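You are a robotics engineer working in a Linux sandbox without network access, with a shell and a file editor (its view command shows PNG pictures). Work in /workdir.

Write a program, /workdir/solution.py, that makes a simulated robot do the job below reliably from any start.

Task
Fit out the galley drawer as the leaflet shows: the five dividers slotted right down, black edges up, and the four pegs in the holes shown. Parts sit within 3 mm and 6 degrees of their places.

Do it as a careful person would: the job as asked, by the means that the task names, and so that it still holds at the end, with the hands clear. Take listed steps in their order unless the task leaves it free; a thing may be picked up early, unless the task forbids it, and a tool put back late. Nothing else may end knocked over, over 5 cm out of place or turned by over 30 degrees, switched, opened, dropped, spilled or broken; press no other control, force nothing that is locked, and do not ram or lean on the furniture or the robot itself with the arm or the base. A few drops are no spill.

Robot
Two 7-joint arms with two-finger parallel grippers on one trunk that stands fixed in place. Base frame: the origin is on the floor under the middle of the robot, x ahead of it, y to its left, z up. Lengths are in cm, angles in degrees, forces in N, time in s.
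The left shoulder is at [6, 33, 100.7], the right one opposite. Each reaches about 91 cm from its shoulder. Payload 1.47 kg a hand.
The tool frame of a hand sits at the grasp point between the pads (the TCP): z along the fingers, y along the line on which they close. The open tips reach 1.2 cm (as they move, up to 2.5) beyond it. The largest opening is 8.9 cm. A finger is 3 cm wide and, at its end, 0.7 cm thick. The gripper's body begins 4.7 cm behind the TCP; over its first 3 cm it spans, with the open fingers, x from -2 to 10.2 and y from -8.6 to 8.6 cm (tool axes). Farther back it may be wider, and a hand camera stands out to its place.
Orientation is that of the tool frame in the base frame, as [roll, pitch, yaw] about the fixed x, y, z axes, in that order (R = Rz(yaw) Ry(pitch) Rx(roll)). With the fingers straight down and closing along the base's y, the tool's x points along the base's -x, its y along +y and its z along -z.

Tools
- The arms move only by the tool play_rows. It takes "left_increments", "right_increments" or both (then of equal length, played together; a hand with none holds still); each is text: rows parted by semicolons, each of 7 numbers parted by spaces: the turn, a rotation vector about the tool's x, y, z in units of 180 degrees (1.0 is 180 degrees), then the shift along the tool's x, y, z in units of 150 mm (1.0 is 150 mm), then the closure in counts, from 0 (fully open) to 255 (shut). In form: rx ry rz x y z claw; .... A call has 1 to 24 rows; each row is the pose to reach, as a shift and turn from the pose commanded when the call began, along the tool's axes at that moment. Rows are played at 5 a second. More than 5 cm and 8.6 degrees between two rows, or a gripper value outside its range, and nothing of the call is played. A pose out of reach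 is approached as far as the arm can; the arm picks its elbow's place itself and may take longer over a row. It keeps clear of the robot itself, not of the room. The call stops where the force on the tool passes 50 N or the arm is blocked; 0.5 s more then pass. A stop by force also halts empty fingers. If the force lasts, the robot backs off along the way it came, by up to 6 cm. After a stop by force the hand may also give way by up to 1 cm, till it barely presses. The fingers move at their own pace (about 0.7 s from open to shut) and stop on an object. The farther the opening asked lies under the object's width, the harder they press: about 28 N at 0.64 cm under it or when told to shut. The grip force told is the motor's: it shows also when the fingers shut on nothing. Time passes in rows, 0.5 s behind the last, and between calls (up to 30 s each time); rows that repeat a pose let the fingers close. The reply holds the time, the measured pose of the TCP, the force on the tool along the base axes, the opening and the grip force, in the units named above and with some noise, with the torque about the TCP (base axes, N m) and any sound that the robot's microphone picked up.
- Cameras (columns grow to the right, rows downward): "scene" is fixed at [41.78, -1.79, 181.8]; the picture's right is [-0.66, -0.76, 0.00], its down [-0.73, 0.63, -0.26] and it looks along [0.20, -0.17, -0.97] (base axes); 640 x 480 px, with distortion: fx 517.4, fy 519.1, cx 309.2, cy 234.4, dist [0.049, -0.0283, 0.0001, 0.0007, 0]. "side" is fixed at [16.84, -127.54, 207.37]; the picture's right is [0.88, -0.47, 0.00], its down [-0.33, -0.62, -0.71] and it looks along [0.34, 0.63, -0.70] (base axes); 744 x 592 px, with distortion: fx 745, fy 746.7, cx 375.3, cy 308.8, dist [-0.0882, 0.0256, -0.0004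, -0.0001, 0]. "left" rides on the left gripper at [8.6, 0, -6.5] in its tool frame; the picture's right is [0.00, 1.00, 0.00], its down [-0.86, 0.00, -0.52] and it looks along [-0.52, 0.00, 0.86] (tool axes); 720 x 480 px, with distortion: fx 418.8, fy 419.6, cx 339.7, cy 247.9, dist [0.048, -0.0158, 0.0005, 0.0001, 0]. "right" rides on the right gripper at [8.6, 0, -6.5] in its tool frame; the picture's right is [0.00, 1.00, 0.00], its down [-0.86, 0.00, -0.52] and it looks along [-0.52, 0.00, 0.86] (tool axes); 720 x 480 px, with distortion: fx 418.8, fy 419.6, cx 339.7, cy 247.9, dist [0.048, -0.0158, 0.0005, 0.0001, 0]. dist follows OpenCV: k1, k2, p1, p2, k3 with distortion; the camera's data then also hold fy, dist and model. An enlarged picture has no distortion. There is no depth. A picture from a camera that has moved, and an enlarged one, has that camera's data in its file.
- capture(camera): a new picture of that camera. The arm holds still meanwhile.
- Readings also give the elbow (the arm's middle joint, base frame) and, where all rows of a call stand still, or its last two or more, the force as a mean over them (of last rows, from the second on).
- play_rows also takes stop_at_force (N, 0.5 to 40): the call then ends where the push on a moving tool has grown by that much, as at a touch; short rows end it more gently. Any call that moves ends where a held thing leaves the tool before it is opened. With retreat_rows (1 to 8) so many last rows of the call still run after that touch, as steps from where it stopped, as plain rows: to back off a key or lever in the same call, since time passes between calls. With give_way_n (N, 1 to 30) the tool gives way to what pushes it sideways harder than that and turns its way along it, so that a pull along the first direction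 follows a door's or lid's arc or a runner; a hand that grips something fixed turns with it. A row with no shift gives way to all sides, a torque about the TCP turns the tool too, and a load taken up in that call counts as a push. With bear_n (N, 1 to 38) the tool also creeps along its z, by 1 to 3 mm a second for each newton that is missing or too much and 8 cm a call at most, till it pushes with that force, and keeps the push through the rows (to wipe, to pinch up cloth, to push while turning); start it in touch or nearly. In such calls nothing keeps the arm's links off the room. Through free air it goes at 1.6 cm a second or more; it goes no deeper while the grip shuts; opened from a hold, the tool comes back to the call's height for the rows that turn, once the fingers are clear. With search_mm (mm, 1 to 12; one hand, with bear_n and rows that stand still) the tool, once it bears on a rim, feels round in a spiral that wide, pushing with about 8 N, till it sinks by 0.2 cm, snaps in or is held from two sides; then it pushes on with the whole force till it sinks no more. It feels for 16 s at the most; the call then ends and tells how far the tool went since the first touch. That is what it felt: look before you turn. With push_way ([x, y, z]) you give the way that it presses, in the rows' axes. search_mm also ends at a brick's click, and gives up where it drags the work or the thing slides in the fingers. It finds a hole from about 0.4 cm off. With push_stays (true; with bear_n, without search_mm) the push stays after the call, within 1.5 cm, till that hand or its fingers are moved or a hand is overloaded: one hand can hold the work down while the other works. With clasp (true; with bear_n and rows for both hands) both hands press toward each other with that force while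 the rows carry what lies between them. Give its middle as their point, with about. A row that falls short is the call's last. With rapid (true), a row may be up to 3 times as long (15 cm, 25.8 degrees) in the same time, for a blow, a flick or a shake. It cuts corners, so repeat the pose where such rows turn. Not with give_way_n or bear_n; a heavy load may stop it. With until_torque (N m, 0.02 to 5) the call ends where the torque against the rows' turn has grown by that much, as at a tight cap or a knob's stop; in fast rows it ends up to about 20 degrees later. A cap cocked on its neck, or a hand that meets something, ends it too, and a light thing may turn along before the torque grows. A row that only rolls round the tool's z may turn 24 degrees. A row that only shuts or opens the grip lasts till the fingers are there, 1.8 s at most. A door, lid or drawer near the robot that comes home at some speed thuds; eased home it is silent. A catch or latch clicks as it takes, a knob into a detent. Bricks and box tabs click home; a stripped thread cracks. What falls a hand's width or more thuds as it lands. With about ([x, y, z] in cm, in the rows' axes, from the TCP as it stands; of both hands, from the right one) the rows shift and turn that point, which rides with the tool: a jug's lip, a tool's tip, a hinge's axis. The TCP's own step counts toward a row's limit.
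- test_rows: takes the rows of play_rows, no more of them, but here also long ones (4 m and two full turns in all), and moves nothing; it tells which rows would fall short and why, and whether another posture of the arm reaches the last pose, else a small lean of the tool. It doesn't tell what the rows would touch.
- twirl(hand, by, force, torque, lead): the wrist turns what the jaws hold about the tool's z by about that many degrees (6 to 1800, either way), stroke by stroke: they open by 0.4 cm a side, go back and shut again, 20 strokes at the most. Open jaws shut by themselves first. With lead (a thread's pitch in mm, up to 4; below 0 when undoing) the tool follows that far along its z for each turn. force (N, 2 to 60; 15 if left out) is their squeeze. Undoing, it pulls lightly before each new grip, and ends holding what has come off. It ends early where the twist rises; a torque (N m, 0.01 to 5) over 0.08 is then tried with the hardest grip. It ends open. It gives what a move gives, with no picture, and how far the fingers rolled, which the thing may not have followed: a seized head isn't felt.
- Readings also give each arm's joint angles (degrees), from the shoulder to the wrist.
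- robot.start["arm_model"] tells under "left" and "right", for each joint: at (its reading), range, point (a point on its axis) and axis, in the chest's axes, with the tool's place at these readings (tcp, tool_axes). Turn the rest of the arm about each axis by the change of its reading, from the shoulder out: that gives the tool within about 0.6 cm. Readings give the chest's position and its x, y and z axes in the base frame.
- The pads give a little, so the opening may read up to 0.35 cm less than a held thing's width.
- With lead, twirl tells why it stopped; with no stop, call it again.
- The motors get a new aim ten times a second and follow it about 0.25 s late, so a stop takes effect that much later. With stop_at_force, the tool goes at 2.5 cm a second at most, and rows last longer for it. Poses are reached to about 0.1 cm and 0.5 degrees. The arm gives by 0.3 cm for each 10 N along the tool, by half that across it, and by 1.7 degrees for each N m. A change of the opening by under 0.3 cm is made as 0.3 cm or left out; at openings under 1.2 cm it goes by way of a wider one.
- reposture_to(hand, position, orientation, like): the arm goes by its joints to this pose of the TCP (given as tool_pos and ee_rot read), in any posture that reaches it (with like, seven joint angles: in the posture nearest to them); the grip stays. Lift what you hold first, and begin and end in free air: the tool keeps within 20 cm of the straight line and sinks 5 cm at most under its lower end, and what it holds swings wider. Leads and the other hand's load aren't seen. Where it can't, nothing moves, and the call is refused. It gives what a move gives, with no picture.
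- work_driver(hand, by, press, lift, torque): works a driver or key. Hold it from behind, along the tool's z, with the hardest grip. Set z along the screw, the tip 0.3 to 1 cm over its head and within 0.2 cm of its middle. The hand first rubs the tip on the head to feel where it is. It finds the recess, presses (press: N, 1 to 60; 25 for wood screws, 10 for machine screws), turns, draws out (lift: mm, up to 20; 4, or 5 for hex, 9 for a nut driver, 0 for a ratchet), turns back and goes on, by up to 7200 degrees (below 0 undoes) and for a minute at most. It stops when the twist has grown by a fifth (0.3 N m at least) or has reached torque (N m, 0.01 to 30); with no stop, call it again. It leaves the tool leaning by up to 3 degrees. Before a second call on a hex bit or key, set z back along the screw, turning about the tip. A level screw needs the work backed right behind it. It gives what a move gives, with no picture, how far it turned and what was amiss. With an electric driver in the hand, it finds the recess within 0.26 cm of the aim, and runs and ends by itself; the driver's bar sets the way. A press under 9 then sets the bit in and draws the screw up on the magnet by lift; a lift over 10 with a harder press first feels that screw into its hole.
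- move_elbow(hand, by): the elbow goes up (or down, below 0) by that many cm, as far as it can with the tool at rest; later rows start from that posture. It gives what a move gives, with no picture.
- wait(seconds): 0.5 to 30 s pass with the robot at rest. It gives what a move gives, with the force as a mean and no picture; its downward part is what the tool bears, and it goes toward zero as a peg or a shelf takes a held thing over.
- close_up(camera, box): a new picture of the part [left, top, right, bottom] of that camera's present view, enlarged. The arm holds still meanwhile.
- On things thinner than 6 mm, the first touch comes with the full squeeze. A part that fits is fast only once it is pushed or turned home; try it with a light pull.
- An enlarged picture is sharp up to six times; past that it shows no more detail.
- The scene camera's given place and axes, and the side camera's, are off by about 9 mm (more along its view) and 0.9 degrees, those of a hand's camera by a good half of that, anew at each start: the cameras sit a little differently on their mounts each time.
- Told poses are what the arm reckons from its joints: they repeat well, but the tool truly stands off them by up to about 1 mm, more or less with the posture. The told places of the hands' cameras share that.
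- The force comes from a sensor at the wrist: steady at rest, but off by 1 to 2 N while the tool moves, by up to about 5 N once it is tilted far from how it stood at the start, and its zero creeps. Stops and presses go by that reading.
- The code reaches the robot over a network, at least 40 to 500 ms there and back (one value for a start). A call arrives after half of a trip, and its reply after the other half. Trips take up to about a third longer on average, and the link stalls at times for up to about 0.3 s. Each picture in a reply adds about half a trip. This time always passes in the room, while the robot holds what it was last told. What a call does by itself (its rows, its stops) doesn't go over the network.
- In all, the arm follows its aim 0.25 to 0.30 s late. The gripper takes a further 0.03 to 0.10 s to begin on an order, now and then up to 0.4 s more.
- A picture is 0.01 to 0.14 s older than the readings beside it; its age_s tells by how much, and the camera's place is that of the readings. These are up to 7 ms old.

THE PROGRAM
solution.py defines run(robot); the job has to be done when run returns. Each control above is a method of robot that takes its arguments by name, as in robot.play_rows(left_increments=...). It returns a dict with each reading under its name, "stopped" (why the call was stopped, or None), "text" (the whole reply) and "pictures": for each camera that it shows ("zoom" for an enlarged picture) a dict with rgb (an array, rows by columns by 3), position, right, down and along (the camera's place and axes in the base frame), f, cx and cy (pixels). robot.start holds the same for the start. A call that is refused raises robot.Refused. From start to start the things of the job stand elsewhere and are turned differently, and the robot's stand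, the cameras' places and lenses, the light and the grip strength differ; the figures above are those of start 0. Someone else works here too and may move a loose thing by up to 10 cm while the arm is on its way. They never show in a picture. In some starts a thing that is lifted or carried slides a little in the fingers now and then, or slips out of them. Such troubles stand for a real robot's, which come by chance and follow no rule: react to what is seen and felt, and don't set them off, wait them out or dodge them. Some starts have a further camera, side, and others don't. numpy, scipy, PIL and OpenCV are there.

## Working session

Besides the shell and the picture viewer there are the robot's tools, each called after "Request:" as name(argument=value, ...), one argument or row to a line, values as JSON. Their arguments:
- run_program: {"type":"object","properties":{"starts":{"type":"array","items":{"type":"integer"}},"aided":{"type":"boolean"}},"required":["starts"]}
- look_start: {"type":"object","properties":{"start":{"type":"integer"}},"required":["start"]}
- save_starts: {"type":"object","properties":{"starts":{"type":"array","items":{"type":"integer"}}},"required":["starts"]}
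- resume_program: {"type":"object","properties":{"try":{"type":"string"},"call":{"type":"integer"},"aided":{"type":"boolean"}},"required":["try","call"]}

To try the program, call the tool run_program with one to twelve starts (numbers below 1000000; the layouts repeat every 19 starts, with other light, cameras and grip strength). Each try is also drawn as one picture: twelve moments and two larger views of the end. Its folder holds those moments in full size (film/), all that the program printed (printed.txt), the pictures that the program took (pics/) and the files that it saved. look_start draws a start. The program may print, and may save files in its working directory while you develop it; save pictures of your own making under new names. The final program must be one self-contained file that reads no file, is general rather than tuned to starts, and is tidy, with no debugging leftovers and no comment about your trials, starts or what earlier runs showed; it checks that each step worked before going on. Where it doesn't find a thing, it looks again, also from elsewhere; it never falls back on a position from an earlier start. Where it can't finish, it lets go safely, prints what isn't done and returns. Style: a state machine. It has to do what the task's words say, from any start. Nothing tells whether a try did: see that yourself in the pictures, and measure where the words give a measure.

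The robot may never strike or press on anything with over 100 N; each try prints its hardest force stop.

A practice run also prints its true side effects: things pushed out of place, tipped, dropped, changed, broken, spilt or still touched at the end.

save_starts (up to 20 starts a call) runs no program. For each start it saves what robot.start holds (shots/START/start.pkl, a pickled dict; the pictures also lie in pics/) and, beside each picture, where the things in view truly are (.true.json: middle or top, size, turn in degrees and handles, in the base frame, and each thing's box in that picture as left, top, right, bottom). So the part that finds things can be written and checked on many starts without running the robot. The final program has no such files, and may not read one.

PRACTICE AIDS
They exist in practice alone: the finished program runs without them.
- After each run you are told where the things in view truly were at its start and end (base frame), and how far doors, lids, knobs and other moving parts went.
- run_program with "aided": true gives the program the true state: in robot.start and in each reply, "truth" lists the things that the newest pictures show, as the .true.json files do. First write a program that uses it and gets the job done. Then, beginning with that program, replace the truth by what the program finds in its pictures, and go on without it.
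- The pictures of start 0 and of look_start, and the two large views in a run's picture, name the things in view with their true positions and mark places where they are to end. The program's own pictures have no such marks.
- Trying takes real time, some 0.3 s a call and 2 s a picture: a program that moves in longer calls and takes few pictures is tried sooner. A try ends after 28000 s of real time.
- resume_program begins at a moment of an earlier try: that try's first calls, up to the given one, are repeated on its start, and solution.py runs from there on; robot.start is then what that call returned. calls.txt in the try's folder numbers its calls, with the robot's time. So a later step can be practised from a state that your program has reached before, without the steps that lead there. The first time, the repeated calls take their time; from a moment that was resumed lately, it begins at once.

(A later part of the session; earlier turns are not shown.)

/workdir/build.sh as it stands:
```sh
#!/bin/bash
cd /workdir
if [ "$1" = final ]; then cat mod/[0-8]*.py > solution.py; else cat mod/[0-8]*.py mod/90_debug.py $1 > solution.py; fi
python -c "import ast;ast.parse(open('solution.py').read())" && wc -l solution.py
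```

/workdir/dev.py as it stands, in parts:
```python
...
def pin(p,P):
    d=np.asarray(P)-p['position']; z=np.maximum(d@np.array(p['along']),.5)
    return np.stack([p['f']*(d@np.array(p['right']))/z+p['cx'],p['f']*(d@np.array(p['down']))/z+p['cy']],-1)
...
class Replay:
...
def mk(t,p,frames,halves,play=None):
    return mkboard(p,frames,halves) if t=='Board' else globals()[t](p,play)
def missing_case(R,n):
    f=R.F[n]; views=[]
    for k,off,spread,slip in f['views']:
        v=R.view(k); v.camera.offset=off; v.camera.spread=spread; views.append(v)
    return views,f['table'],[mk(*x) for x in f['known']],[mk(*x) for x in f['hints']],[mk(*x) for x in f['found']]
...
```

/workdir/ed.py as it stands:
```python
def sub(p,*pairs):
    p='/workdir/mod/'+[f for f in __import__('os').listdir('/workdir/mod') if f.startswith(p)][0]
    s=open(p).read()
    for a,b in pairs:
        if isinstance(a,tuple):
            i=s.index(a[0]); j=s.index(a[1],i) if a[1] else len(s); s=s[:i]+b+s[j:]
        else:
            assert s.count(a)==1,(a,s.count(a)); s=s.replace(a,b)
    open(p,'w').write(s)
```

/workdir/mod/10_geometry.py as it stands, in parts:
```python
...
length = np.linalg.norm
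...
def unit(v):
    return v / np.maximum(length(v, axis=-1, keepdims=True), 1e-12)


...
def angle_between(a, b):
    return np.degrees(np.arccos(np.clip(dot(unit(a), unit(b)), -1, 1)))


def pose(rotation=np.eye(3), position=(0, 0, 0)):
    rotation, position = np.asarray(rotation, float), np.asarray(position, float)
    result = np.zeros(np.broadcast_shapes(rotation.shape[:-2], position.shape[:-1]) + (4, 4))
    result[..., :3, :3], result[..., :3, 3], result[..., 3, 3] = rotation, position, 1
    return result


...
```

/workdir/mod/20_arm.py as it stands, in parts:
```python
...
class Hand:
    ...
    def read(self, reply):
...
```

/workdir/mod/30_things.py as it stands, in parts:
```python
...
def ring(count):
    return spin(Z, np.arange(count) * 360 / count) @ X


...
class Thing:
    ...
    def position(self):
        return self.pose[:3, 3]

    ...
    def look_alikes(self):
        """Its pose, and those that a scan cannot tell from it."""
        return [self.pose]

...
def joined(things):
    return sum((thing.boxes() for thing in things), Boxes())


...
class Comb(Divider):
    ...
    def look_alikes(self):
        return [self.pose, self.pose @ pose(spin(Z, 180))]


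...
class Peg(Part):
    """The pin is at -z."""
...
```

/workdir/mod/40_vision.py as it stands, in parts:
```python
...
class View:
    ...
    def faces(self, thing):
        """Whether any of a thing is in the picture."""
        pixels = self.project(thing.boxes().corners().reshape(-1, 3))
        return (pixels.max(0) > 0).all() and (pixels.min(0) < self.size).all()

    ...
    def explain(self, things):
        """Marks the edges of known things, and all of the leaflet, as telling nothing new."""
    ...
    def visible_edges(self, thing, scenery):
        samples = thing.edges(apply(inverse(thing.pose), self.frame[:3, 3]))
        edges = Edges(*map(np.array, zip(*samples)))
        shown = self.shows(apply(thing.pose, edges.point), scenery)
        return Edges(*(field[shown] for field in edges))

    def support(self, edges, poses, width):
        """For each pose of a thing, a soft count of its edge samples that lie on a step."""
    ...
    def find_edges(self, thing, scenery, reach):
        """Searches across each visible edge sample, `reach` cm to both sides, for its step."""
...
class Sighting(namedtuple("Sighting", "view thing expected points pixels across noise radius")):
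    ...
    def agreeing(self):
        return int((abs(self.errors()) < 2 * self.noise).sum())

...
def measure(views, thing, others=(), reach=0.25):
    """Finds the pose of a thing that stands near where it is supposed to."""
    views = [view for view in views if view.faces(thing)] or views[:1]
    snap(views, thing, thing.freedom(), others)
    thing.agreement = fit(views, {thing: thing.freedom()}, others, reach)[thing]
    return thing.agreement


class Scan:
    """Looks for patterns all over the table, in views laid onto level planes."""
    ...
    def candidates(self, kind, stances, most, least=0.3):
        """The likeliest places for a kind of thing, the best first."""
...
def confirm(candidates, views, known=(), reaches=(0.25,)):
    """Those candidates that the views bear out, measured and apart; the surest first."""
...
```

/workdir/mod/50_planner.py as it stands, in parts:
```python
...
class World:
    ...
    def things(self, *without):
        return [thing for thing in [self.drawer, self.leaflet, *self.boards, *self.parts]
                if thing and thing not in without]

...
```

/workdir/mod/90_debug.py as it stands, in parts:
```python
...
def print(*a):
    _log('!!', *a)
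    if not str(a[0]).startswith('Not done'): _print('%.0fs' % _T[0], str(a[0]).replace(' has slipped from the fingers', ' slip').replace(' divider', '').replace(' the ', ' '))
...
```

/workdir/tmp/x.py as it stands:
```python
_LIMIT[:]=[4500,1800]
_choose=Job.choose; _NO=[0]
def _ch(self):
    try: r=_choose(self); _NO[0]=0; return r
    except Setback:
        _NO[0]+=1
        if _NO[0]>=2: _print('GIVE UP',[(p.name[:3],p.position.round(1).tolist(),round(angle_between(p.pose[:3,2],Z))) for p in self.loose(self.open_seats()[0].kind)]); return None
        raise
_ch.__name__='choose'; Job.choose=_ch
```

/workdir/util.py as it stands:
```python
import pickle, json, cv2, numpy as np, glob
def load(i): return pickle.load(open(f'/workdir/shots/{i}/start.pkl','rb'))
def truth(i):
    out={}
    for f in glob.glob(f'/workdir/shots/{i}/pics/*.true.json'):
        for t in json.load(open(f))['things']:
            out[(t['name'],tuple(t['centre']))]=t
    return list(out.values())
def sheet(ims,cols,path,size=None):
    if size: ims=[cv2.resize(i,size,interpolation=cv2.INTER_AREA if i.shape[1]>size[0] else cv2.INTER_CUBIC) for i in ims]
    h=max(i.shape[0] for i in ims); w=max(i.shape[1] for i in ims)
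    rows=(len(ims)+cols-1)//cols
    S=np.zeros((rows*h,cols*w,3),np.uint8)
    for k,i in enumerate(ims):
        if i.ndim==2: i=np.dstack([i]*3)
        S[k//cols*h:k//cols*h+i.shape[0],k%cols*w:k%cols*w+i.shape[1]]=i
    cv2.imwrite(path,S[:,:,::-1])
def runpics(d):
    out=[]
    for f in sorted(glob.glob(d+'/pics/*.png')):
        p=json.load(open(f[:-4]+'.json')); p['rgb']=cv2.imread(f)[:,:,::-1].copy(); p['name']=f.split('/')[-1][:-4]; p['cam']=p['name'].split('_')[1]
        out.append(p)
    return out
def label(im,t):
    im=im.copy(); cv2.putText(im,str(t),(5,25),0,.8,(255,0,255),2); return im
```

View /workdir/tmp/a5.png

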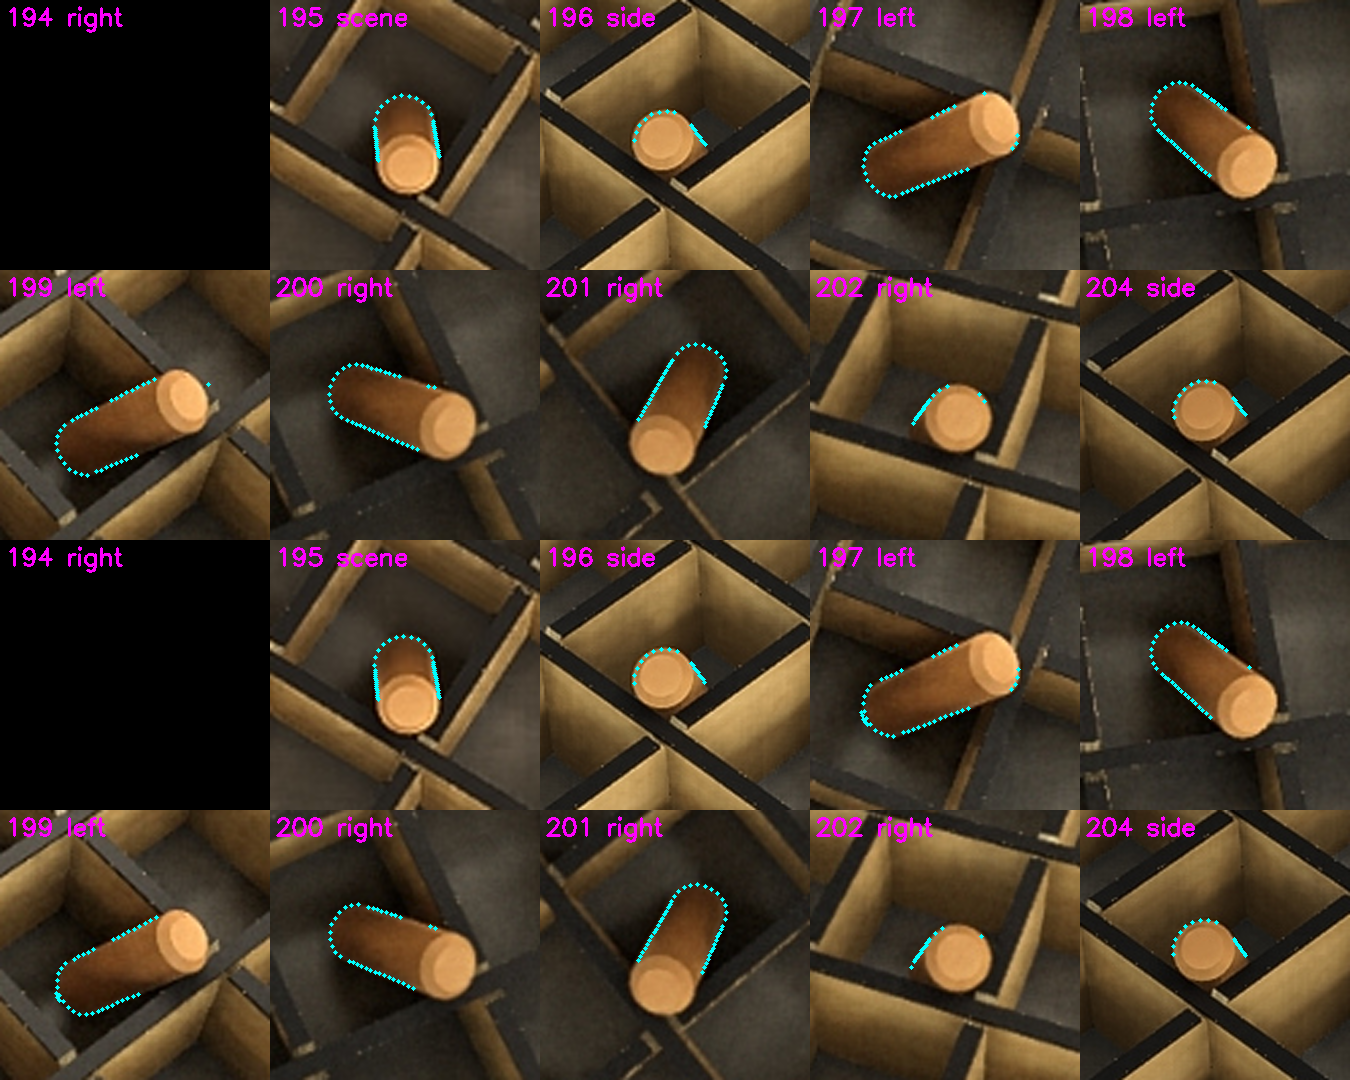

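```bash
cd /workdir && cat > tmp/a6.py <<'E'
exec(open('dev.py').read())
class Peg2(Peg):
    def edges(self, eye):
        s=Peg.edges(self,eye); up=unit(eye)[2]
        if up>0.3: s+=[(0.73*o+3.5*Z,np.cross(Z,o),o,'light') for o in ring(16)]
        if up<-0.3: s+=[(0.44*o-3.45*Z,np.cross(Z,o),o,'light') for o in ring(16)]
        return s
dirs=sorted(glob.glob('runs/0*_start*/fits.pkl'))[::-1]; seen=set(); k=0
for d in dirs:
    run,start=int(d[5:8]),int(d.split('start')[1].split('/')[0])
    if run<17: continue
    k+=1
    if k%2!=int(sys.argv[1]): continue
    R=Replay(run,start)
    for n,f in enumerate(R.F):
        if 'hints' not in f: continue
        pegs=[x for x in f['found'] if x[0]=='Peg' and x[1][2,2]<.98 and (run,start,*(x[1][:3,3]/2).round()) not in seen]
        if not pegs: continue
        views,table,known,hints,found=missing_case(R,n)
        for x in pegs:
            seen.add((run,start,*(x[1][:3,3]/2).round())); p=mk(*x); oth=known+[t for t in found if length(t.position-p.position)>.1]; o=[]
            poses=[p.pose,p.look_alikes()[1]]
            for mask,K in ((1,Peg),(0,Peg),(0,Peg2)):
                for v in views: v.explain(oth if mask else [])
                r=[]
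                for i,T in enumerate(poses):
                    for v in views: v.slip=np.zeros(6)
                    q=K(T,p.play); a=measure(views,q,oth); r.append(a); poses[i]=q.pose
                o.append('%.2f/%.2f %+4.0f'%(r[0].share,r[1].share,r[0].worth-r[1].worth))
            print(run,start,n,len(views),p.position.round(1),'t%.0f'%angle_between(p.pose[:3,2],Z),'|',' | '.join(o),flush=True)
E
export OMP_NUM_THREADS=1 OPENBLAS_NUM_THREADS=1
(timeout 550 python tmp/a6.py 0 > tmp/o1 2>&1 & timeout 550 python tmp/a6.py 1 > tmp/o2 2>&1; wait); cat tmp/o1 tmp/o2 | sed 's/  */ /g'
```

```text
21 56 49 15 [ 69.1 -53.1 75. ] t90 | 0.89/0.69 +336 | 0.89/0.69 +342 | 0.81/0.63 +354
21 56 49 15 [ 63.7 -43.7 75. ] t90 | 0.88/0.68 +348 | 0.86/0.66 +359 | 0.81/0.63 +384
21 56 74 15 [ 64.9 -47.9 75. ] t90 | 0.90/0.70 +313 | 0.87/0.69 +341 | 0.79/0.62 +348
21 56 74 15 [ 63.7 -43.7 75. ] t90 | 0.88/0.66 +330 | 0.83/0.64 +353 | 0.79/0.61 +373
21 52 42 15 [63.1 10.4 76.6] t90 | 0.90/0.70 +429 | 0.90/0.70 +421 | 0.88/0.69 +433
21 52 85 21 [74.2 -7.3 79.1] t155 | 0.78/0.83 -28 | 0.79/0.74 +177 | 0.73/0.62 +320
21 40 4 5 [ 88.4 -25.2 74.9] t90 | 0.77/0.61 +96 | 0.77/0.61 +96 | 0.69/0.59 +72
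21 40 67 21 [66.2 -3.3 76.5] t90 | 0.91/0.88 +39 | 0.76/0.68 +124 | 0.74/0.67 +97
21 40 87 15 [68.1 -3. 76.5] t90 | 0.91/0.70 +337 | 0.90/0.69 +395 | 0.89/0.67 +423
20 47 4 5 [ 69.5 -47.9 75. ] t90 | 0.86/0.69 +103 | 0.86/0.69 +103 | 0.86/0.70 +99
20 43 4 5 [ 65.2 -30.9 75. ] t90 | 0.80/0.58 +132 | 0.80/0.59 +128 | 0.78/0.58 +130
20 39 55 15 [ 71.7 -26. 76.9] t90 | 0.86/0.59 +464 | 0.86/0.62 +454 | 0.87/0.61 +476
19 37 39 15 [63.4 6. 76.6] t90 | 0.91/0.68 +492 | 0.91/0.68 +488 | 0.90/0.66 +546
19 37 65 15 [62.5 0.1 76.6] t90 | 0.89/0.68 +309 | 0.87/0.69 +317 | 0.86/0.67 +333
19 37 69 15 [63.1 2.3 76.6] t90 | 0.92/0.69 +452 | 0.91/0.68 +466 | 0.90/0.67 +478
19 37 73 15 [66.5 2.3 76.5] t90 | 0.91/0.73 +290 | 0.88/0.72 +318 | 0.86/0.71 +304
19 35 59 15 [75.6 -1.6 76.6] t90 | 0.92/0.76 +315 | 0.91/0.71 +348 | 0.90/0.69 +384
19 35 72 15 [70.4 -0.5 76.6] t90 | 0.91/0.73 +310 | 0.89/0.70 +366 | 0.87/0.69 +381
19 35 72 15 [75.8 -0.9 76.6] t90 | 0.93/0.74 +246 | 0.91/0.71 +336 | 0.84/0.66 +326
19 35 90 15 [62.3 -2. 76.5] t91 | 0.85/0.70 +239 | 0.84/0.69 +251 | 0.82/0.62 +337
19 35 94 15 [65.7 0. 76.6] t90 | 0.90/0.71 +375 | 0.90/0.70 +399 | 0.89/0.69 +419
19 33 49 15 [62.2 9. 76.5] t90 | 0.89/0.72 +278 | 0.88/0.70 +298 | 0.87/0.70 +290
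19 24 4 5 [ 65.2 -31. 75. ] t90 | 0.78/0.59 +116 | 0.78/0.60 +110 | 0.75/0.61 +94
18 31 50 15 [71.6 19.4 76.8] t91 | 0.92/0.74 +358 | 0.92/0.72 +389 | 0.91/0.71 +432
18 31 54 15 [74.3 43.4 76.9] t90 | 0.89/0.70 +283 | 0.88/0.65 +430 | 0.87/0.65 +428
18 31 66 15 [74.3 43.4 77. ] t89 | 0.88/0.71 +83 | 0.87/0.66 +134 | 0.87/0.66 +136
18 28 4 5 [ 69.5 -48. 74.9] t90 | 0.86/0.75 +67 | 0.85/0.75 +67 | 0.83/0.75 +55
18 26 48 15 [ 70.3 -31.4 75.1] t90 | 0.85/0.66 +353 | 0.85/0.66 +356 | 0.83/0.64 +365
18 26 52 15 [ 85.5 -29.5 75. ] t90 | 0.85/0.67 +327 | 0.85/0.67 +337 | 0.77/0.59 +355
18 26 56 15 [79.2 16.2 75. ] t90 | 0.82/0.63 +201 | 0.83/0.64 +200 | 0.78/0.59 +260
18 24 54 21 [ 65.3 -30.9 75. ] t89 | 0.83/0.67 +283 | 0.81/0.66 +320 | 0.75/0.62 +295
17 7 42 15 [66.7 23.3 76.6] t90 | 0.88/0.72 +262 | 0.87/0.69 +295 | 0.86/0.69 +301
17 7 74 15 [67.2 23.6 76.6] t90 | 0.83/0.80 +50 | 0.79/0.63 +89 | 0.79/0.62 +91
17 7 115 11 [69.1 24.5 76.6] t90 | 0.88/0.87 +3 | 0.53/0.67 -45 | 0.51/0.66 -48
17 2 4 5 [ 88.2 -25.2 75.1] t90 | 0.84/0.71 +78 | 0.85/0.71 +80 | 0.76/0.65 +84
21 57 44 15 [ 73.9 -19. 78.7] t33 | 0.92/0.83 +97 | 0.90/0.75 +199 | 0.65/0.66 -56
21 55 68 5 [ 74.6 -36.4 75. ] t90 | 0.91/0.70 +124 | 0.91/0.71 +122 | 0.89/0.71 +126
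21 55 85 15 [63.5 -9.1 78.9] t26 | 0.90/0.82 +76 | 0.87/0.75 +136 | 0.83/0.64 +351
21 53 72 15 [58. -0.7 79.1] t16 | 0.85/0.82 +25 | 0.85/0.78 +65 | 0.79/0.65 +230
21 51 52 15 [65.8 1.7 78.9] t30 | 0.82/0.54 +267 | 0.81/0.70 +155 | 0.80/0.62 +335
21 51 67 15 [71.6 -5.6 78.7] t32 | 0.96/0.94 +16 | 0.91/0.86 +47 | 0.83/0.67 +273
21 51 71 15 [66.5 7.8 76.5] t91 | 0.91/0.71 +316 | 0.91/0.71 +337 | 0.85/0.67 +319
21 51 90 15 [64.1 -7. 79.4] t149 | 0.93/0.94 -10 | 0.88/0.92 -37 | 0.69/0.81 -201
21 51 94 5 [64.1 -7. 79.4] t149 | 0.93/0.97 -5 | 0.90/0.89 +1 | 0.70/0.74 -15
21 51 110 5 [64.9 -6.3 78.5] t39 | 0.93/0.91 +2 | 0.87/0.88 -3 | 0.75/0.71 +17
21 51 114 15 [65.1 -5.9 76.4] t97 | 0.74/0.89 -30 | 0.70/0.67 -1 | 0.51/0.71 -114
21 51 178 15 [66. -0.5 78.8] t30 | 0.87/0.85 +51 | 0.85/0.66 +265 | 0.80/0.61 +358
20 46 66 15 [ 88.5 -32.1 74.9] t90 | 0.85/0.72 +270 | 0.85/0.67 +322 | 0.81/0.64 +358
20 40 4 5 [ 88.4 -25.2 74.9] t90 | 0.77/0.61 +93 | 0.77/0.61 +92 | 0.67/0.57 +72
20 40 45 15 [66.2 22.6 76.4] t90 | 0.96/0.70 +332 | 0.93/0.66 +418 | 0.93/0.66 +428
20 40 54 15 [58.9 -5.4 76.4] t90 | 0.90/0.83 +43 | 0.76/0.54 +279 | 0.76/0.59 +215
20 40 81 5 [59.6 -4.7 76.5] t88 | 0.81/0.92 -6 | 0.63/0.72 +8 | 0.63/0.64 -0
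19 38 57 15 [81.1 4.5 76.5] t90 | 0.94/0.75 +229 | 0.89/0.72 +294 | 0.85/0.66 +374
19 36 62 5 [ 74.8 -35. 75. ] t90 | 0.91/0.70 +127 | 0.91/0.70 +128 | 0.90/0.70 +134
19 34 49 15 [ 69.4 -10.2 78.9] t36 | 0.89/0.91 -1 | 0.86/0.83 +38 | 0.79/0.70 +166
19 34 60 15 [57.1 12.2 76.7] t91 | 0.84/0.70 +206 | 0.81/0.66 +277 | 0.81/0.66 +271
18 21 4 5 [ 88.4 -25.2 75. ] t90 | 0.76/0.66 +60 | 0.76/0.66 +62 | 0.67/0.59 +58
17 9 4 5 [ 69.5 -47.9 75. ] t90 | 0.83/0.72 +65 | 0.82/0.72 +69 | 0.80/0.66 +96
17 9 25 5 [ 69.5 -47.9 75. ] t90 | 0.86/0.73 +71 | 0.86/0.74 +74 | 0.82/0.70 +80
```

```bash
cd /workdir && cat > tmp/a6.py <<'E'
exec(open('dev.py').read())
class Ends(Peg):
    def edges(self, eye):
        r,z=(0.73,3.5) if eye[2]>0 else (0.44,-3.45)
        return [(r*o+z*Z,np.cross(Z,o),o,'light') for o in ring(16)]
cases=[(21,52,85),(21,40,4),(21,40,67),(17,7,74),(17,7,115),(21,57,44),(21,55,85),(21,53,72),(21,51,52),(21,51,67),(21,51,90),(21,51,94),(21,51,110),(21,51,114),(21,51,178),(20,40,54),(20,40,81),(19,34,49),(18,28,4),(18,21,4)]
for run,start,n in cases[int(sys.argv[1])::2]:
        R=Replay(run,start); f=R.F[n]
        pegs=[x for x in f['found'] if x[0]=='Peg' and x[1][2,2]<.98]
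        views,table,known,hints,found=missing_case(R,n)
        for x in pegs:
            p=mk(*x); oth=known+[t for t in found if length(t.position-p.position)>.1]; o=[]
            for T in p.look_alikes():
                for v in views: v.slip=np.zeros(6)
                q=Peg(T,p.play); a=measure(views,q,oth); e=Ends(q.pose); sc=joined(oth)
                vs=[v for v in views if v.faces(e)]
                s=[sum(v.support(v.visible_edges(e,sc),e.pose[None],w)[0] for v in vs) for w in (.08,)]
                S=[v.find_edges(e,sc,.06) for v in vs]
                o.append('%4.0f s%4.0f c%3d/%3d'%(a.worth,*s,sum(x.agreeing() for x in S),sum(x.expected for x in S)))
            print(run,start,n,len(views),p.position.round(1),'t%.0f'%angle_between(p.pose[:3,2],Z),'|',' | '.join(o),flush=True)
E
export OMP_NUM_THREADS=1 OPENBLAS_NUM_THREADS=1
(timeout 550 python tmp/a6.py 0 > tmp/o1 2>&1 & timeout 550 python tmp/a6.py 1 > tmp/o2 2>&1; wait); cat tmp/o1 tmp/o2 | sed 's/  */ /g'
```

```text
21 52 85 21 [74.2 -7.3 79.1] t155 | 586 s 117 c126/262 | 384 s 79 c 85/261
21 40 67 21 [ 88.4 -25.1 74.9] t90 | 535 s 167 c 65/224 | 243 s 144 c 65/224
21 40 67 21 [66.2 -3.3 76.5] t90 | 410 s 61 c 26/ 73 | 274 s 93 c 63/106
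17 7 115 11 [69.1 24.5 76.6] t90 | 36 s 3 c 1/ 5 | 51 s 6 c 5/ 8
21 55 85 15 [63.5 -9.1 78.9] t26 | 572 s 111 c118/208 | 237 s 17 c 34/208
21 51 52 15 [65.8 1.7 78.9] t30 | 528 s 164 c124/208 | 351 s 74 c 35/208
21 51 90 15 [64.1 -7. 79.4] t149 | 524 s 12 c 15/208 | 549 s 130 c104/208
21 51 110 5 [64.9 -6.3 78.5] t39 | 102 s 36 c 14/ 48 | 112 s 12 c 9/ 48
21 51 178 15 [66. -0.5 78.8] t30 | 496 s 139 c113/208 | 387 s 81 c 50/208
20 40 81 5 [59.6 -4.7 76.5] t88 | 30 s 15 c 15/ 16 | 32 s 12 c 4/ 12
18 28 4 5 [ 69.5 -48. 74.9] t90 | 186 s 57 c 36/ 64 | 125 s 35 c 22/ 64
21 40 4 5 [ 88.4 -25.2 74.9] t90 | 160 s 38 c 18/ 64 | 64 s 44 c 15/ 64
17 7 74 15 [67.2 23.6 76.6] t90 | 156 s 41 c 44/ 66 | 71 s 17 c 18/ 66
21 57 44 15 [ 73.9 -19. 78.7] t33 | 673 s 156 c128/214 | 448 s 67 c 52/208
21 53 72 15 [58. -0.7 79.1] t16 | 495 s 154 c107/208 | 414 s 47 c 32/208
21 51 67 15 [71.6 -5.6 78.7] t32 | 541 s 144 c111/208 | 511 s 27 c 16/208
21 51 94 5 [64.1 -7. 79.4] t149 | 106 s 14 c 6/ 48 | 102 s 33 c 15/ 48
21 51 114 15 [65.1 -5.9 76.4] t97 | 25 s 15 c 8/ 20 | 100 s 22 c 14/ 26
20 40 54 15 [ 88.5 -25.2 74.9] t91 | 364 s 129 c 38/171 | 268 s 117 c 56/174
20 40 54 15 [58.9 -5.4 76.4] t90 | 354 s 52 c 23/ 59 | 140 s 49 c 20/111
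19 34 49 15 [ 69.4 -10.2 78.9] t36 | 526 s 144 c107/208 | 497 s 69 c 45/208
18 21 4 5 [ 88.4 -25.2 75. ] t90 | 152 s 39 c 13/ 64 | 92 s 40 c 21/ 64
```

```bash
cd /workdir && cat > tmp/e1.py <<'E'
from ed import sub
sub('30',
 ('''class Seat:
''','''class PegFace(Peg):
    """The rim of the end face that a peg turns to the eye: that of its head, or of its pin."""

    def edges(self, eye):
        radius, z = (0.73, 3.5) if eye[2] > 0 else (0.44, -3.45)
        return [(radius * out + z * Z, np.cross(Z, out), out, "light") for out in ring(16)]


class Seat:
'''))
sub('40',
 ('''def find_missing(views, table, known, hints):''','''def settle_ends(views, peg, others):
    """Turns a peg end for end if its whole outline, and the end face in sight, fit better so."""
    trials = []
    for peg.pose in peg.look_alikes():
        worth, face = measure(views, peg, others).worth, PegFace(peg.pose)
        for view in views:
            worth += view.support(view.visible_edges(face, joined(others)), face.pose[None], 0.08)[0]
        trials.append((worth, peg.pose))
    peg.pose = max(trials, key=lambda trial: trial[0])[1]


def find_missing(views, table, known, hints):'''),
 ('''                things.append(part)
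    return things[len(known):]
''','''                things.append(part)
    for view in views:
        view.explain([])
    for part in things[len(known):]:
        if type(part) is Peg and len(part.look_alikes()) > 1:
            settle_ends(views, part, [thing for thing in things if thing is not part])
    return things[len(known):]
'''))
E
PYTHONPATH=. python tmp/e1.py
export OMP_NUM_THREADS=1 OPENBLAS_NUM_THREADS=1
(python tmp/rm.py 21:51:90,94,98,102,106,114 21:52:85 20:40:4,45,54 > tmp/o1 2>&1 & python tmp/rm.py 20:39 20:41 20:42 20:43 20:44 20:45 20:46 20:47 20:48 20:49 20:50 > tmp/o2 2>&1; wait); cat tmp/o1 tmp/o2 | sed 's/  */ /g'
```

```text
21 51 90 15 B0.90/0.1 B0.86/0.1 21s PLUS peg[64.4 -6.8 78.8] t31 594/675 MINUS peg[64.1 -7. 79.4] t149
21 51 94 5 B0.95/0.0 B0.94/0.1 4s PLUS peg[64.4 -6.8 78.8] t31 117/131 MINUS peg[64.1 -7. 79.4] t149
21 51 98 5 B0.85/0.1 B0.93/0.1 4s PLUS peg[64.7 -6.5 78.5] t35 119/126 MINUS peg[64.2 -6.9 79.2] t145
21 51 102 5 B0.92/0.0 B0.95/0.0 4s PLUS peg[64.7 -6.4 78.6] t37 132/143 MINUS peg[64.4 -6.8 79.2] t143
21 51 106 5 B0.95/0.0 B0.93/0.1 4s PLUS peg[64.8 -6.4 78.6] t38 126/143 MINUS peg[64.6 -6.6 79. ] t141
21 51 114 15 B0.86/0.1 B0.93/0.1 15s PLUS peg[65.6 -5.5 76.3] t89 141/194 MINUS peg[65.1 -5.9 76.4] t97
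21 52 85 21 B0.83/0.0 B0.79/0.1 27s
20 40 4 5 8s
20 40 45 15 B0.78/0.0 B0.85/0.1 13s
20 40 54 15 B0.90/2.1 B0.85/1.4 15s
20 39 4 5 8s
20 39 20 15 B0.68/0.1 B0.75/0.1 20s
20 39 55 15 B0.87/0.1 B0.82/0.2 11s
20 39 75 7 B0.87/0.1 B0.78/0.2 1s
20 41 4 5 8s
20 41 68 7 B0.93/0.2 B0.86/0.2 1s
20 42 4 5 8s
20 42 66 7 B0.89/0.1 B0.86/0.0 1s
20 43 4 5 17s MINUS peg[ 65.2 -30.9 75. ] t90
20 43 66 7 B0.88/0.1 B0.81/0.0 1s
20 44 4 5 8s
20 44 64 7 B0.79/0.0 B0.79/0.1 1s
20 45 4 5 7s
20 45 68 7 B0.84/0.1 B0.87/0.1 1s
20 46 4 5 8s
20 46 27 15 B0.91/0.1 B0.72/0.1 19s
20 46 66 15 B0.92/0.1 B0.82/0.1 8s
20 46 78 7 B0.90/0.1 B0.90/0.1 1s
20 47 4 5 9s
20 47 8 15 B0.58/0.0 B0.81/0.1 23s
20 47 43 15 B0.77/0.2 B0.91/0.1 11s
20 47 70 7 B0.87/0.2 B0.91/0.1 1s
20 48 4 5 9s
20 48 72 7 B0.92/0.1 B0.86/0.1 1s
20 49 4 5 8s
20 49 10 15 B0.66/0.1 B0.81/0.1 22s
20 49 74 7 B0.81/0.1 B0.86/0.1 1s
20 50 4 5 8s
20 50 64 7 B0.87/0.0 B0.82/0.0 1s
```

```bash
cd /workdir && cat > tmp/a7.py <<'E'
exec(open('dev.py').read())
cases=[(20,43,4),(19,24,4),(20,40,4),(20,47,4),(18,28,4),(17,9,4),(17,2,4),(18,21,4),(20,39,55),(21,57,114),(21,40,64),(21,55,68),(19,36,62),(18,26,56),(20,46,66),(19,34,60),(17,7,74),(20,41,4),(20,44,4),(20,50,4)]
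for run,start,n in cases[int(sys.argv[1])::2]:
    R=Replay(run,start); views,table,known,hints,found=missing_case(R,n)
    P=[t.position for t in found if type(t) is Peg]+{(21,57):[np.array([73.9,-14.6,76.4])],(21,40):[np.array([66.2,-3.3,76.5])]}.get((run,start),[])
    sc=joined(known+[t for t in found if type(t) is not Peg]); o=[]
    for k,div in ((0,.22),(1,.28),(.5,.25),(2,.35)):
        for v in views:
            if k==0: v.r=v.channels['rust']-v.channels['orange']
            v.channels['rust']=(v.channels['orange']+k*v.r)*.28/div
        S=Scan(views,table,sc); r=[]
        lv=[.15,.2,.25,.3,.35,.4,.5,.6,.7,.8]
        C=[S.candidates(Peg,Peg.stances,30,l) for l in lv]
        for p in P:
            hit=[l for l,c in zip(lv,C) if any(length((t.position-p)[:2])<2.2 for t in c)]
            r.append(max(hit,default=0))
        false=[l for l,c in zip(lv,C) if any(all(length((t.position-p)[:2])>4 for p in P) for t in c)]
        o.append('%s f%.2f'%(sorted(r)[:2],max(false,default=0)))
    print(run,start,n,' | '.join(o),flush=True)
E
export OMP_NUM_THREADS=1 OPENBLAS_NUM_THREADS=1
(timeout 550 python tmp/a7.py 0 > tmp/o1 2>&1 & timeout 550 python tmp/a7.py 1 > tmp/o2 2>&1; wait); cat tmp/o1 tmp/o2 | sed 's/  */ /g'
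```

```text
20 43 4 [0.6, 0.8] f0.50 | [0.4, 0.8] f0.50 | [0.4, 0.8] f0.50 | [0.3, 0.8] f0.50
20 40 4 [0.8, 0.8] f0.40 | [0.8, 0.8] f0.40 | [0.8, 0.8] f0.40 | [0.7, 0.8] f0.40
18 28 4 [0.8, 0.8] f0.40 | [0.7, 0.8] f0.50 | [0.8, 0.8] f0.50 | [0.6, 0.8] f0.50
17 2 4 [0.7, 0.8] f0.50 | [0.6, 0.8] f0.50 | [0.7, 0.8] f0.50 | [0.6, 0.7] f0.50
20 39 55 [0.8, 0.8] f0.80 | [0.7, 0.8] f0.80 | [0.7, 0.8] f0.80 | [0.6, 0.8] f0.80
21 40 64 [0.5, 0.8] f0.40 | [0.6, 0.8] f0.40 | [0.5, 0.8] f0.40 | [0.6, 0.8] f0.40
19 36 62 [0.8, 0.8] f0.40 | [0.8, 0.8] f0.40 | [0.8, 0.8] f0.35 | [0.8, 0.8] f0.40
20 46 66 [0.8] f0.40 | [0.7] f0.50 | [0.8] f0.50 | [0.7] f0.60
17 7 74 [0.6, 0.8] f0.15 | [0.7, 0.7] f0.15 | [0.7, 0.7] f0.15 | [0.6, 0.8] f0.15
20 44 4 [0.8, 0.8] f0.50 | [0.8, 0.8] f0.50 | [0.8, 0.8] f0.50 | [0.7, 0.8] f0.50
19 24 4 [0.5, 0.8] f0.40 | [0.4, 0.8] f0.40 | [0.4, 0.8] f0.40 | [0.3, 0.8] f0.40
20 47 4 [0.8, 0.8] f0.80 | [0.7, 0.8] f0.80 | [0.8, 0.8] f0.80 | [0.6, 0.8] f0.80
17 9 4 [0.8, 0.8] f0.30 | [0.7, 0.8] f0.25 | [0.7, 0.8] f0.30 | [0.6, 0.8] f0.40
18 21 4 [0.7, 0.8] f0.50 | [0.6, 0.8] f0.50 | [0.7, 0.8] f0.50 | [0.6, 0.8] f0.50
21 57 114 [0.3] f0.15 | [0.6] f0.20 | [0.4] f0.15 | [0] f0.40
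21 55 68 [0.8, 0.8] f0.40 | [0.8, 0.8] f0.50 | [0.8, 0.8] f0.50 | [0.8, 0.8] f0.60
18 26 56 [0.8, 0.8] f0.40 | [0.6, 0.8] f0.50 | [0.7, 0.8] f0.40 | [0.5, 0.8] f0.50
19 34 60 [0.8] f0.60 | [0.8] f0.60 | [0.8] f0.60 | [0.8] f0.60
20 41 4 [0.8, 0.8] f0.50 | [0.8, 0.8] f0.50 | [0.8, 0.8] f0.50 | [0.8, 0.8] f0.50
20 50 4 [0.8, 0.8] f0.40 | [0.8, 0.8] f0.50 | [0.8, 0.8] f0.50 | [0.8, 0.8] f0.50
```

```bash
cd /workdir && cat > tmp/e1.py <<'E'
from ed import sub
sub('30',
 ('''def peg_stance(tilt, height, play):''','''def peg_stance(tilt, height, play, cue="orange"):'''),
 ('''round(height + along * axis[2]), "orange", 0.1)''','''round(height + along * axis[2]), cue, 0.1)'''),
 ('''(0.7, 0.7, 0.7, 14, 14, 14))''','''(0.7, 0.7, 0.7, 14, 14, 14), "rust")'''))
sub('40',
 ('''view.channels[{"dark": "light", "pale": "warm", "orange": "rust"}[name]]''','''view.channels[{"dark": "light", "pale": "warm"}.get(name, name)]'''),
 ('''np.ones((15, 15))) / 0.28''','''np.ones((15, 15))) / 0.22'''),
 ('''"""How dark, pale or orange each cell is against its surroundings, from 0 to 1."""''','''"""How dark, pale, orange or rust (orange in shade) each cell stands out, from 0 to 1."""'''))
E
PYTHONPATH=. python tmp/e1.py
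export OMP_NUM_THREADS=1 OPENBLAS_NUM_THREADS=1
(python tmp/rm.py 21:57 21:40:64,67,87 20:43:4 19:24:4 21:53 > tmp/o1 2>&1 & python tmp/rm.py 21:51:52,67,71,178 21:52 19:34 19:35 > tmp/o2 2>&1; wait); cat tmp/o1 tmp/o2 | sed 's/  */ /g'; ./build.sh tmp/x.py
```

```text
Still running in the background as job /tmp/bash_jobs.1000/fd0855bee9d7 (pid 8694).
```

```bash
cat /tmp/bash_jobs.1000/fd0855bee9d7/stdout /tmp/bash_jobs.1000/fd0855bee9d7/stderr
```

```text
21 57 4 5 8s
21 57 44 15 B0.82/1.1 B0.83/0.0 24s
21 57 59 15 B0.80/1.0 B0.86/0.0 9s
21 57 72 15 B0.83/1.0 B0.87/0.0 30s
21 57 75 21 B0.83/1.0 B0.85/0.1 29s PLUS peg[ 73. -14. 76.3] t92 522/721
21 57 78 29 B0.80/1.0 B0.83/0.1 40s PLUS peg[ 72.3 -13.5 76.1] t90 668/980
21 57 81 37 B0.80/1.0 B0.86/0.1 70s
21 57 114 15 B0.82/1.0 B0.86/0.0 19s PLUS peg[ 73. -14. 76.4] t91 489/653
21 57 117 21 B0.83/1.0 B0.84/0.1 25s PLUS peg[ 72.3 -13.6 76.1] t89 478/683
21 57 120 29 B0.81/1.0 B0.83/0.1 35s PLUS peg[ 72.3 -13.6 76.5] t90 728/1055
21 57 123 37 B0.81/1.0 B0.85/0.1 62s
21 40 64 15 B0.93/0.1 B0.82/0.0 37s
21 40 67 21 B0.93/0.1 B0.84/0.0 38s
21 40 87 15 B0.88/0.1 B0.80/0.0 28s
20 43 4 5 8s
19 24 4 5 9s
21 53 4 5 8s
21 53 72 15 B0.83/0.1 B0.95/0.1 24s
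21 53 112 7 B0.82/0.1 B0.98/0.1 1s
21 51 52 15 B0.89/0.1 B0.88/0.1 30s
21 51 67 15 B0.92/0.1 B0.85/0.1 27s
21 51 71 15 B0.86/0.1 B0.89/0.1 13s
21 51 178 15 B0.89/0.0 B0.64/0.0 23s
21 52 4 5 8s
21 52 42 15 B0.87/0.0 B0.80/0.1 13s
21 52 82 15 B0.88/0.0 B0.79/0.1 24s PLUS peg[74.2 -7.3 79.2] t155 496/651
21 52 85 21 B0.83/0.0 B0.79/0.1 28s
21 52 89 15 B0.89/0.0 B0.81/0.1 14s
21 52 93 15 B0.90/0.1 B0.84/0.1 20s
21 52 97 15 B0.89/0.0 B0.82/0.1 20s
21 52 148 7 B0.86/0.1 B0.83/0.1 1s
19 34 4 5 8s
19 34 49 15 B0.86/0.1 B0.84/0.2 30s
19 34 60 15 B0.78/0.1 B0.94/0.2 11s
19 34 73 7 B0.85/0.1 B0.90/0.2 1s
19 35 4 5 8s
19 35 18 15 B0.70/0.1 B0.82/0.1 23s
19 35 22 15 B0.68/0.1 B0.86/0.1 36s
19 35 59 15 B0.75/0.1 B0.63/0.0 12s
19 35 72 15 B0.77/0.1 B0.66/0.0 19s
19 35 77 15 B0.76/0.1 B0.66/0.1 36s PLUS peg[62.3 -1.9 76.6] t90 499/737
19 35 80 21 B0.75/0.0 B0.63/0.0 47s PLUS peg[62.3 -2. 76.6] t91 633/924
19 35 83 29 B0.73/0.1 B0.62/0.0 69s PLUS peg[62.3 -1.9 76.5] t90 895/1170
19 35 86 37 B0.73/0.1 B0.62/0.0 72s PLUS peg[62.3 -1.9 76.5] t90 897/1173
19 35 90 15 B0.75/0.1 B0.63/0.0 31s
19 35 94 15 B0.77/0.1 B0.62/0.0 21s
19 35 107 5 B0.93/0.0 B0.71/0.1 5s
2622 solution.py
```

```bash
cd /workdir && cat > tmp/a8.py <<'E'
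exec(open('dev.py').read())
def desc(t): return '%s t%.0f %s' % (t.position.round(1), angle_between(t.pose[:3, 2], Z), '%d/%d/%d'%t.agreement if t.agreement else '')
for run,start,n,c in [(21,57,72,(73,-14.1,76.6)),(21,57,123,(73,-14.1,76.6)),(21,40,64,(66.2,-3.3,76.5))][int(sys.argv[1])::2]:
    R=Replay(run,start); views,table,known,hints,found=missing_case(R,n); known=known+found
    for v in views: v.explain(known)
    S=Scan(views,table,joined(known))
    for name,st in (('stances',Peg.stances),('tumbles',Peg.tumbles),('flat',[peg_stance(90, 2.6, (1, 0.6, 0.1, 0.1, 1, 10),'rust')])):
        C=S.candidates(Peg,st,8); mine=[(k,t) for k,t in enumerate(C) if length((t.position-c)[:2])<3]
        print(run,start,n,name,[(k,desc(t)) for k,t in mine],'->',[desc(t) for t in confirm([t for _,t in mine],views,known)],flush=True)
E
export OMP_NUM_THREADS=1 OPENBLAS_NUM_THREADS=1
(timeout 550 python tmp/a8.py 0 > tmp/o1 2>&1 & timeout 550 python tmp/a8.py 1 > tmp/o2 2>&1; wait); cat tmp/o1 tmp/o2 | sed 's/  */ /g'
```

```text
21 57 72 stances [(0, '[ 72.4 -13.5 78.1] t0 ')] -> []
21 57 72 tumbles [(0, '[ 72.4 -13.5 78.5] t50 ')] -> []
21 57 72 flat [(0, '[ 73.6 -14.1 76.6] t90 ')] -> ['[ 73.1 -14.1 76.2] t90 354/399/10']
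21 40 64 stances [(1, '[67. -2.1 78. ] t0 ')] -> []
21 40 64 tumbles [(0, '[66.7 -2.1 78.9] t25 ')] -> []
21 40 64 flat [(0, '[66.4 -3. 76.5] t90 ')] -> ['[66.2 -3.3 76.5] t90 359/391/13']
21 57 123 stances [(0, '[ 72.4 -13.5 78.1] t0 ')] -> []
21 57 123 tumbles [(0, '[ 72.7 -13.8 78.5] t50 ')] -> []
21 57 123 flat [(0, '[ 73.6 -14.1 76.6] t90 ')] -> ['[ 73.1 -14.1 76.3] t91 764/855/26']
```

```bash
cd /workdir && cat > tmp/e1.py <<'E'
from ed import sub
sub('30',
 (('''    tumbles = [''','''    # Rims of the turned'''),'''    # Groups of stances in which it may come to rest in or on the drawer.
    tumbles = [[peg_stance(90, 2.6, (1, 0.6, 0.1, 0.1, 1, 10), "rust")]] + [
        [peg_stance(tilt, height, (0.7, 0.7, 0.7, 14, 14, 14), "rust") for height in heights]
        for tilt, heights in ((0, (7, 11)), (25, (3.5, 5)), (50, (3, 4.5, 6.5)),
                              (72, (2, 3.5, 5, 7)), (90, (4, 6, 8)))]
'''))
sub('40',
 ('''            candidates += scan.candidates(Peg, Peg.tumbles, 8)
''','''            candidates += [peg for group in Peg.tumbles for peg in scan.candidates(Peg, group, 3)]
'''))
E
PYTHONPATH=. python tmp/e1.py
export OMP_NUM_THREADS=1 OPENBLAS_NUM_THREADS=1
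(python tmp/rm.py 21:57:44,72,114 21:40:64,87 21:53:72 21:55:85 19:35:77 > tmp/o1 2>&1 & python tmp/rm.py 21:51:52,67,90,114,178 21:52:82 19:34:49 > tmp/o2 2>&1; wait); cat tmp/o1 tmp/o2 | sed 's/  */ /g'; ./build.sh tmp/x.py
```

```text
21 57 44 15 B0.82/1.1 B0.83/0.0 40s
21 57 72 15 B0.83/1.0 B0.87/0.0 37s PLUS peg[ 73. -14. 76.4] t92 399/557
21 57 114 15 B0.82/1.0 B0.86/0.0 34s PLUS peg[ 73.1 -14. 76.4] t91 408/582
21 40 64 15 B0.93/0.1 B0.82/0.0 40s PLUS peg[66.2 -3.3 76.5] t89 410/564
21 40 87 15 B0.88/0.1 B0.80/0.0 28s
21 53 72 15 B0.83/0.1 B0.95/0.1 31s
21 55 85 15 B0.82/0.1 B0.88/0.2 31s
19 35 77 15 B0.76/0.1 B0.66/0.1 52s PLUS peg[62.3 -2. 76.6] t90 465/611
21 51 52 15 B0.89/0.1 B0.88/0.1 49s
21 51 67 15 B0.92/0.1 B0.85/0.1 42s
21 51 90 15 B0.90/0.1 B0.86/0.1 36s PLUS peg[64.4 -6.8 78.8] t31 597/675 MINUS peg[64.1 -7. 79.4] t149
21 51 114 15 B0.86/0.1 B0.93/0.1 17s PLUS peg[65.6 -5.4 76.3] t88 146/215 MINUS peg[65.1 -5.9 76.4] t97
21 51 178 15 B0.89/0.0 B0.64/0.0 36s
21 52 82 15 B0.88/0.0 B0.79/0.1 30s PLUS peg[74.2 -7.3 79.2] t155 496/651
19 34 49 15 B0.86/0.1 B0.84/0.2 45s
2623 solution.py
```

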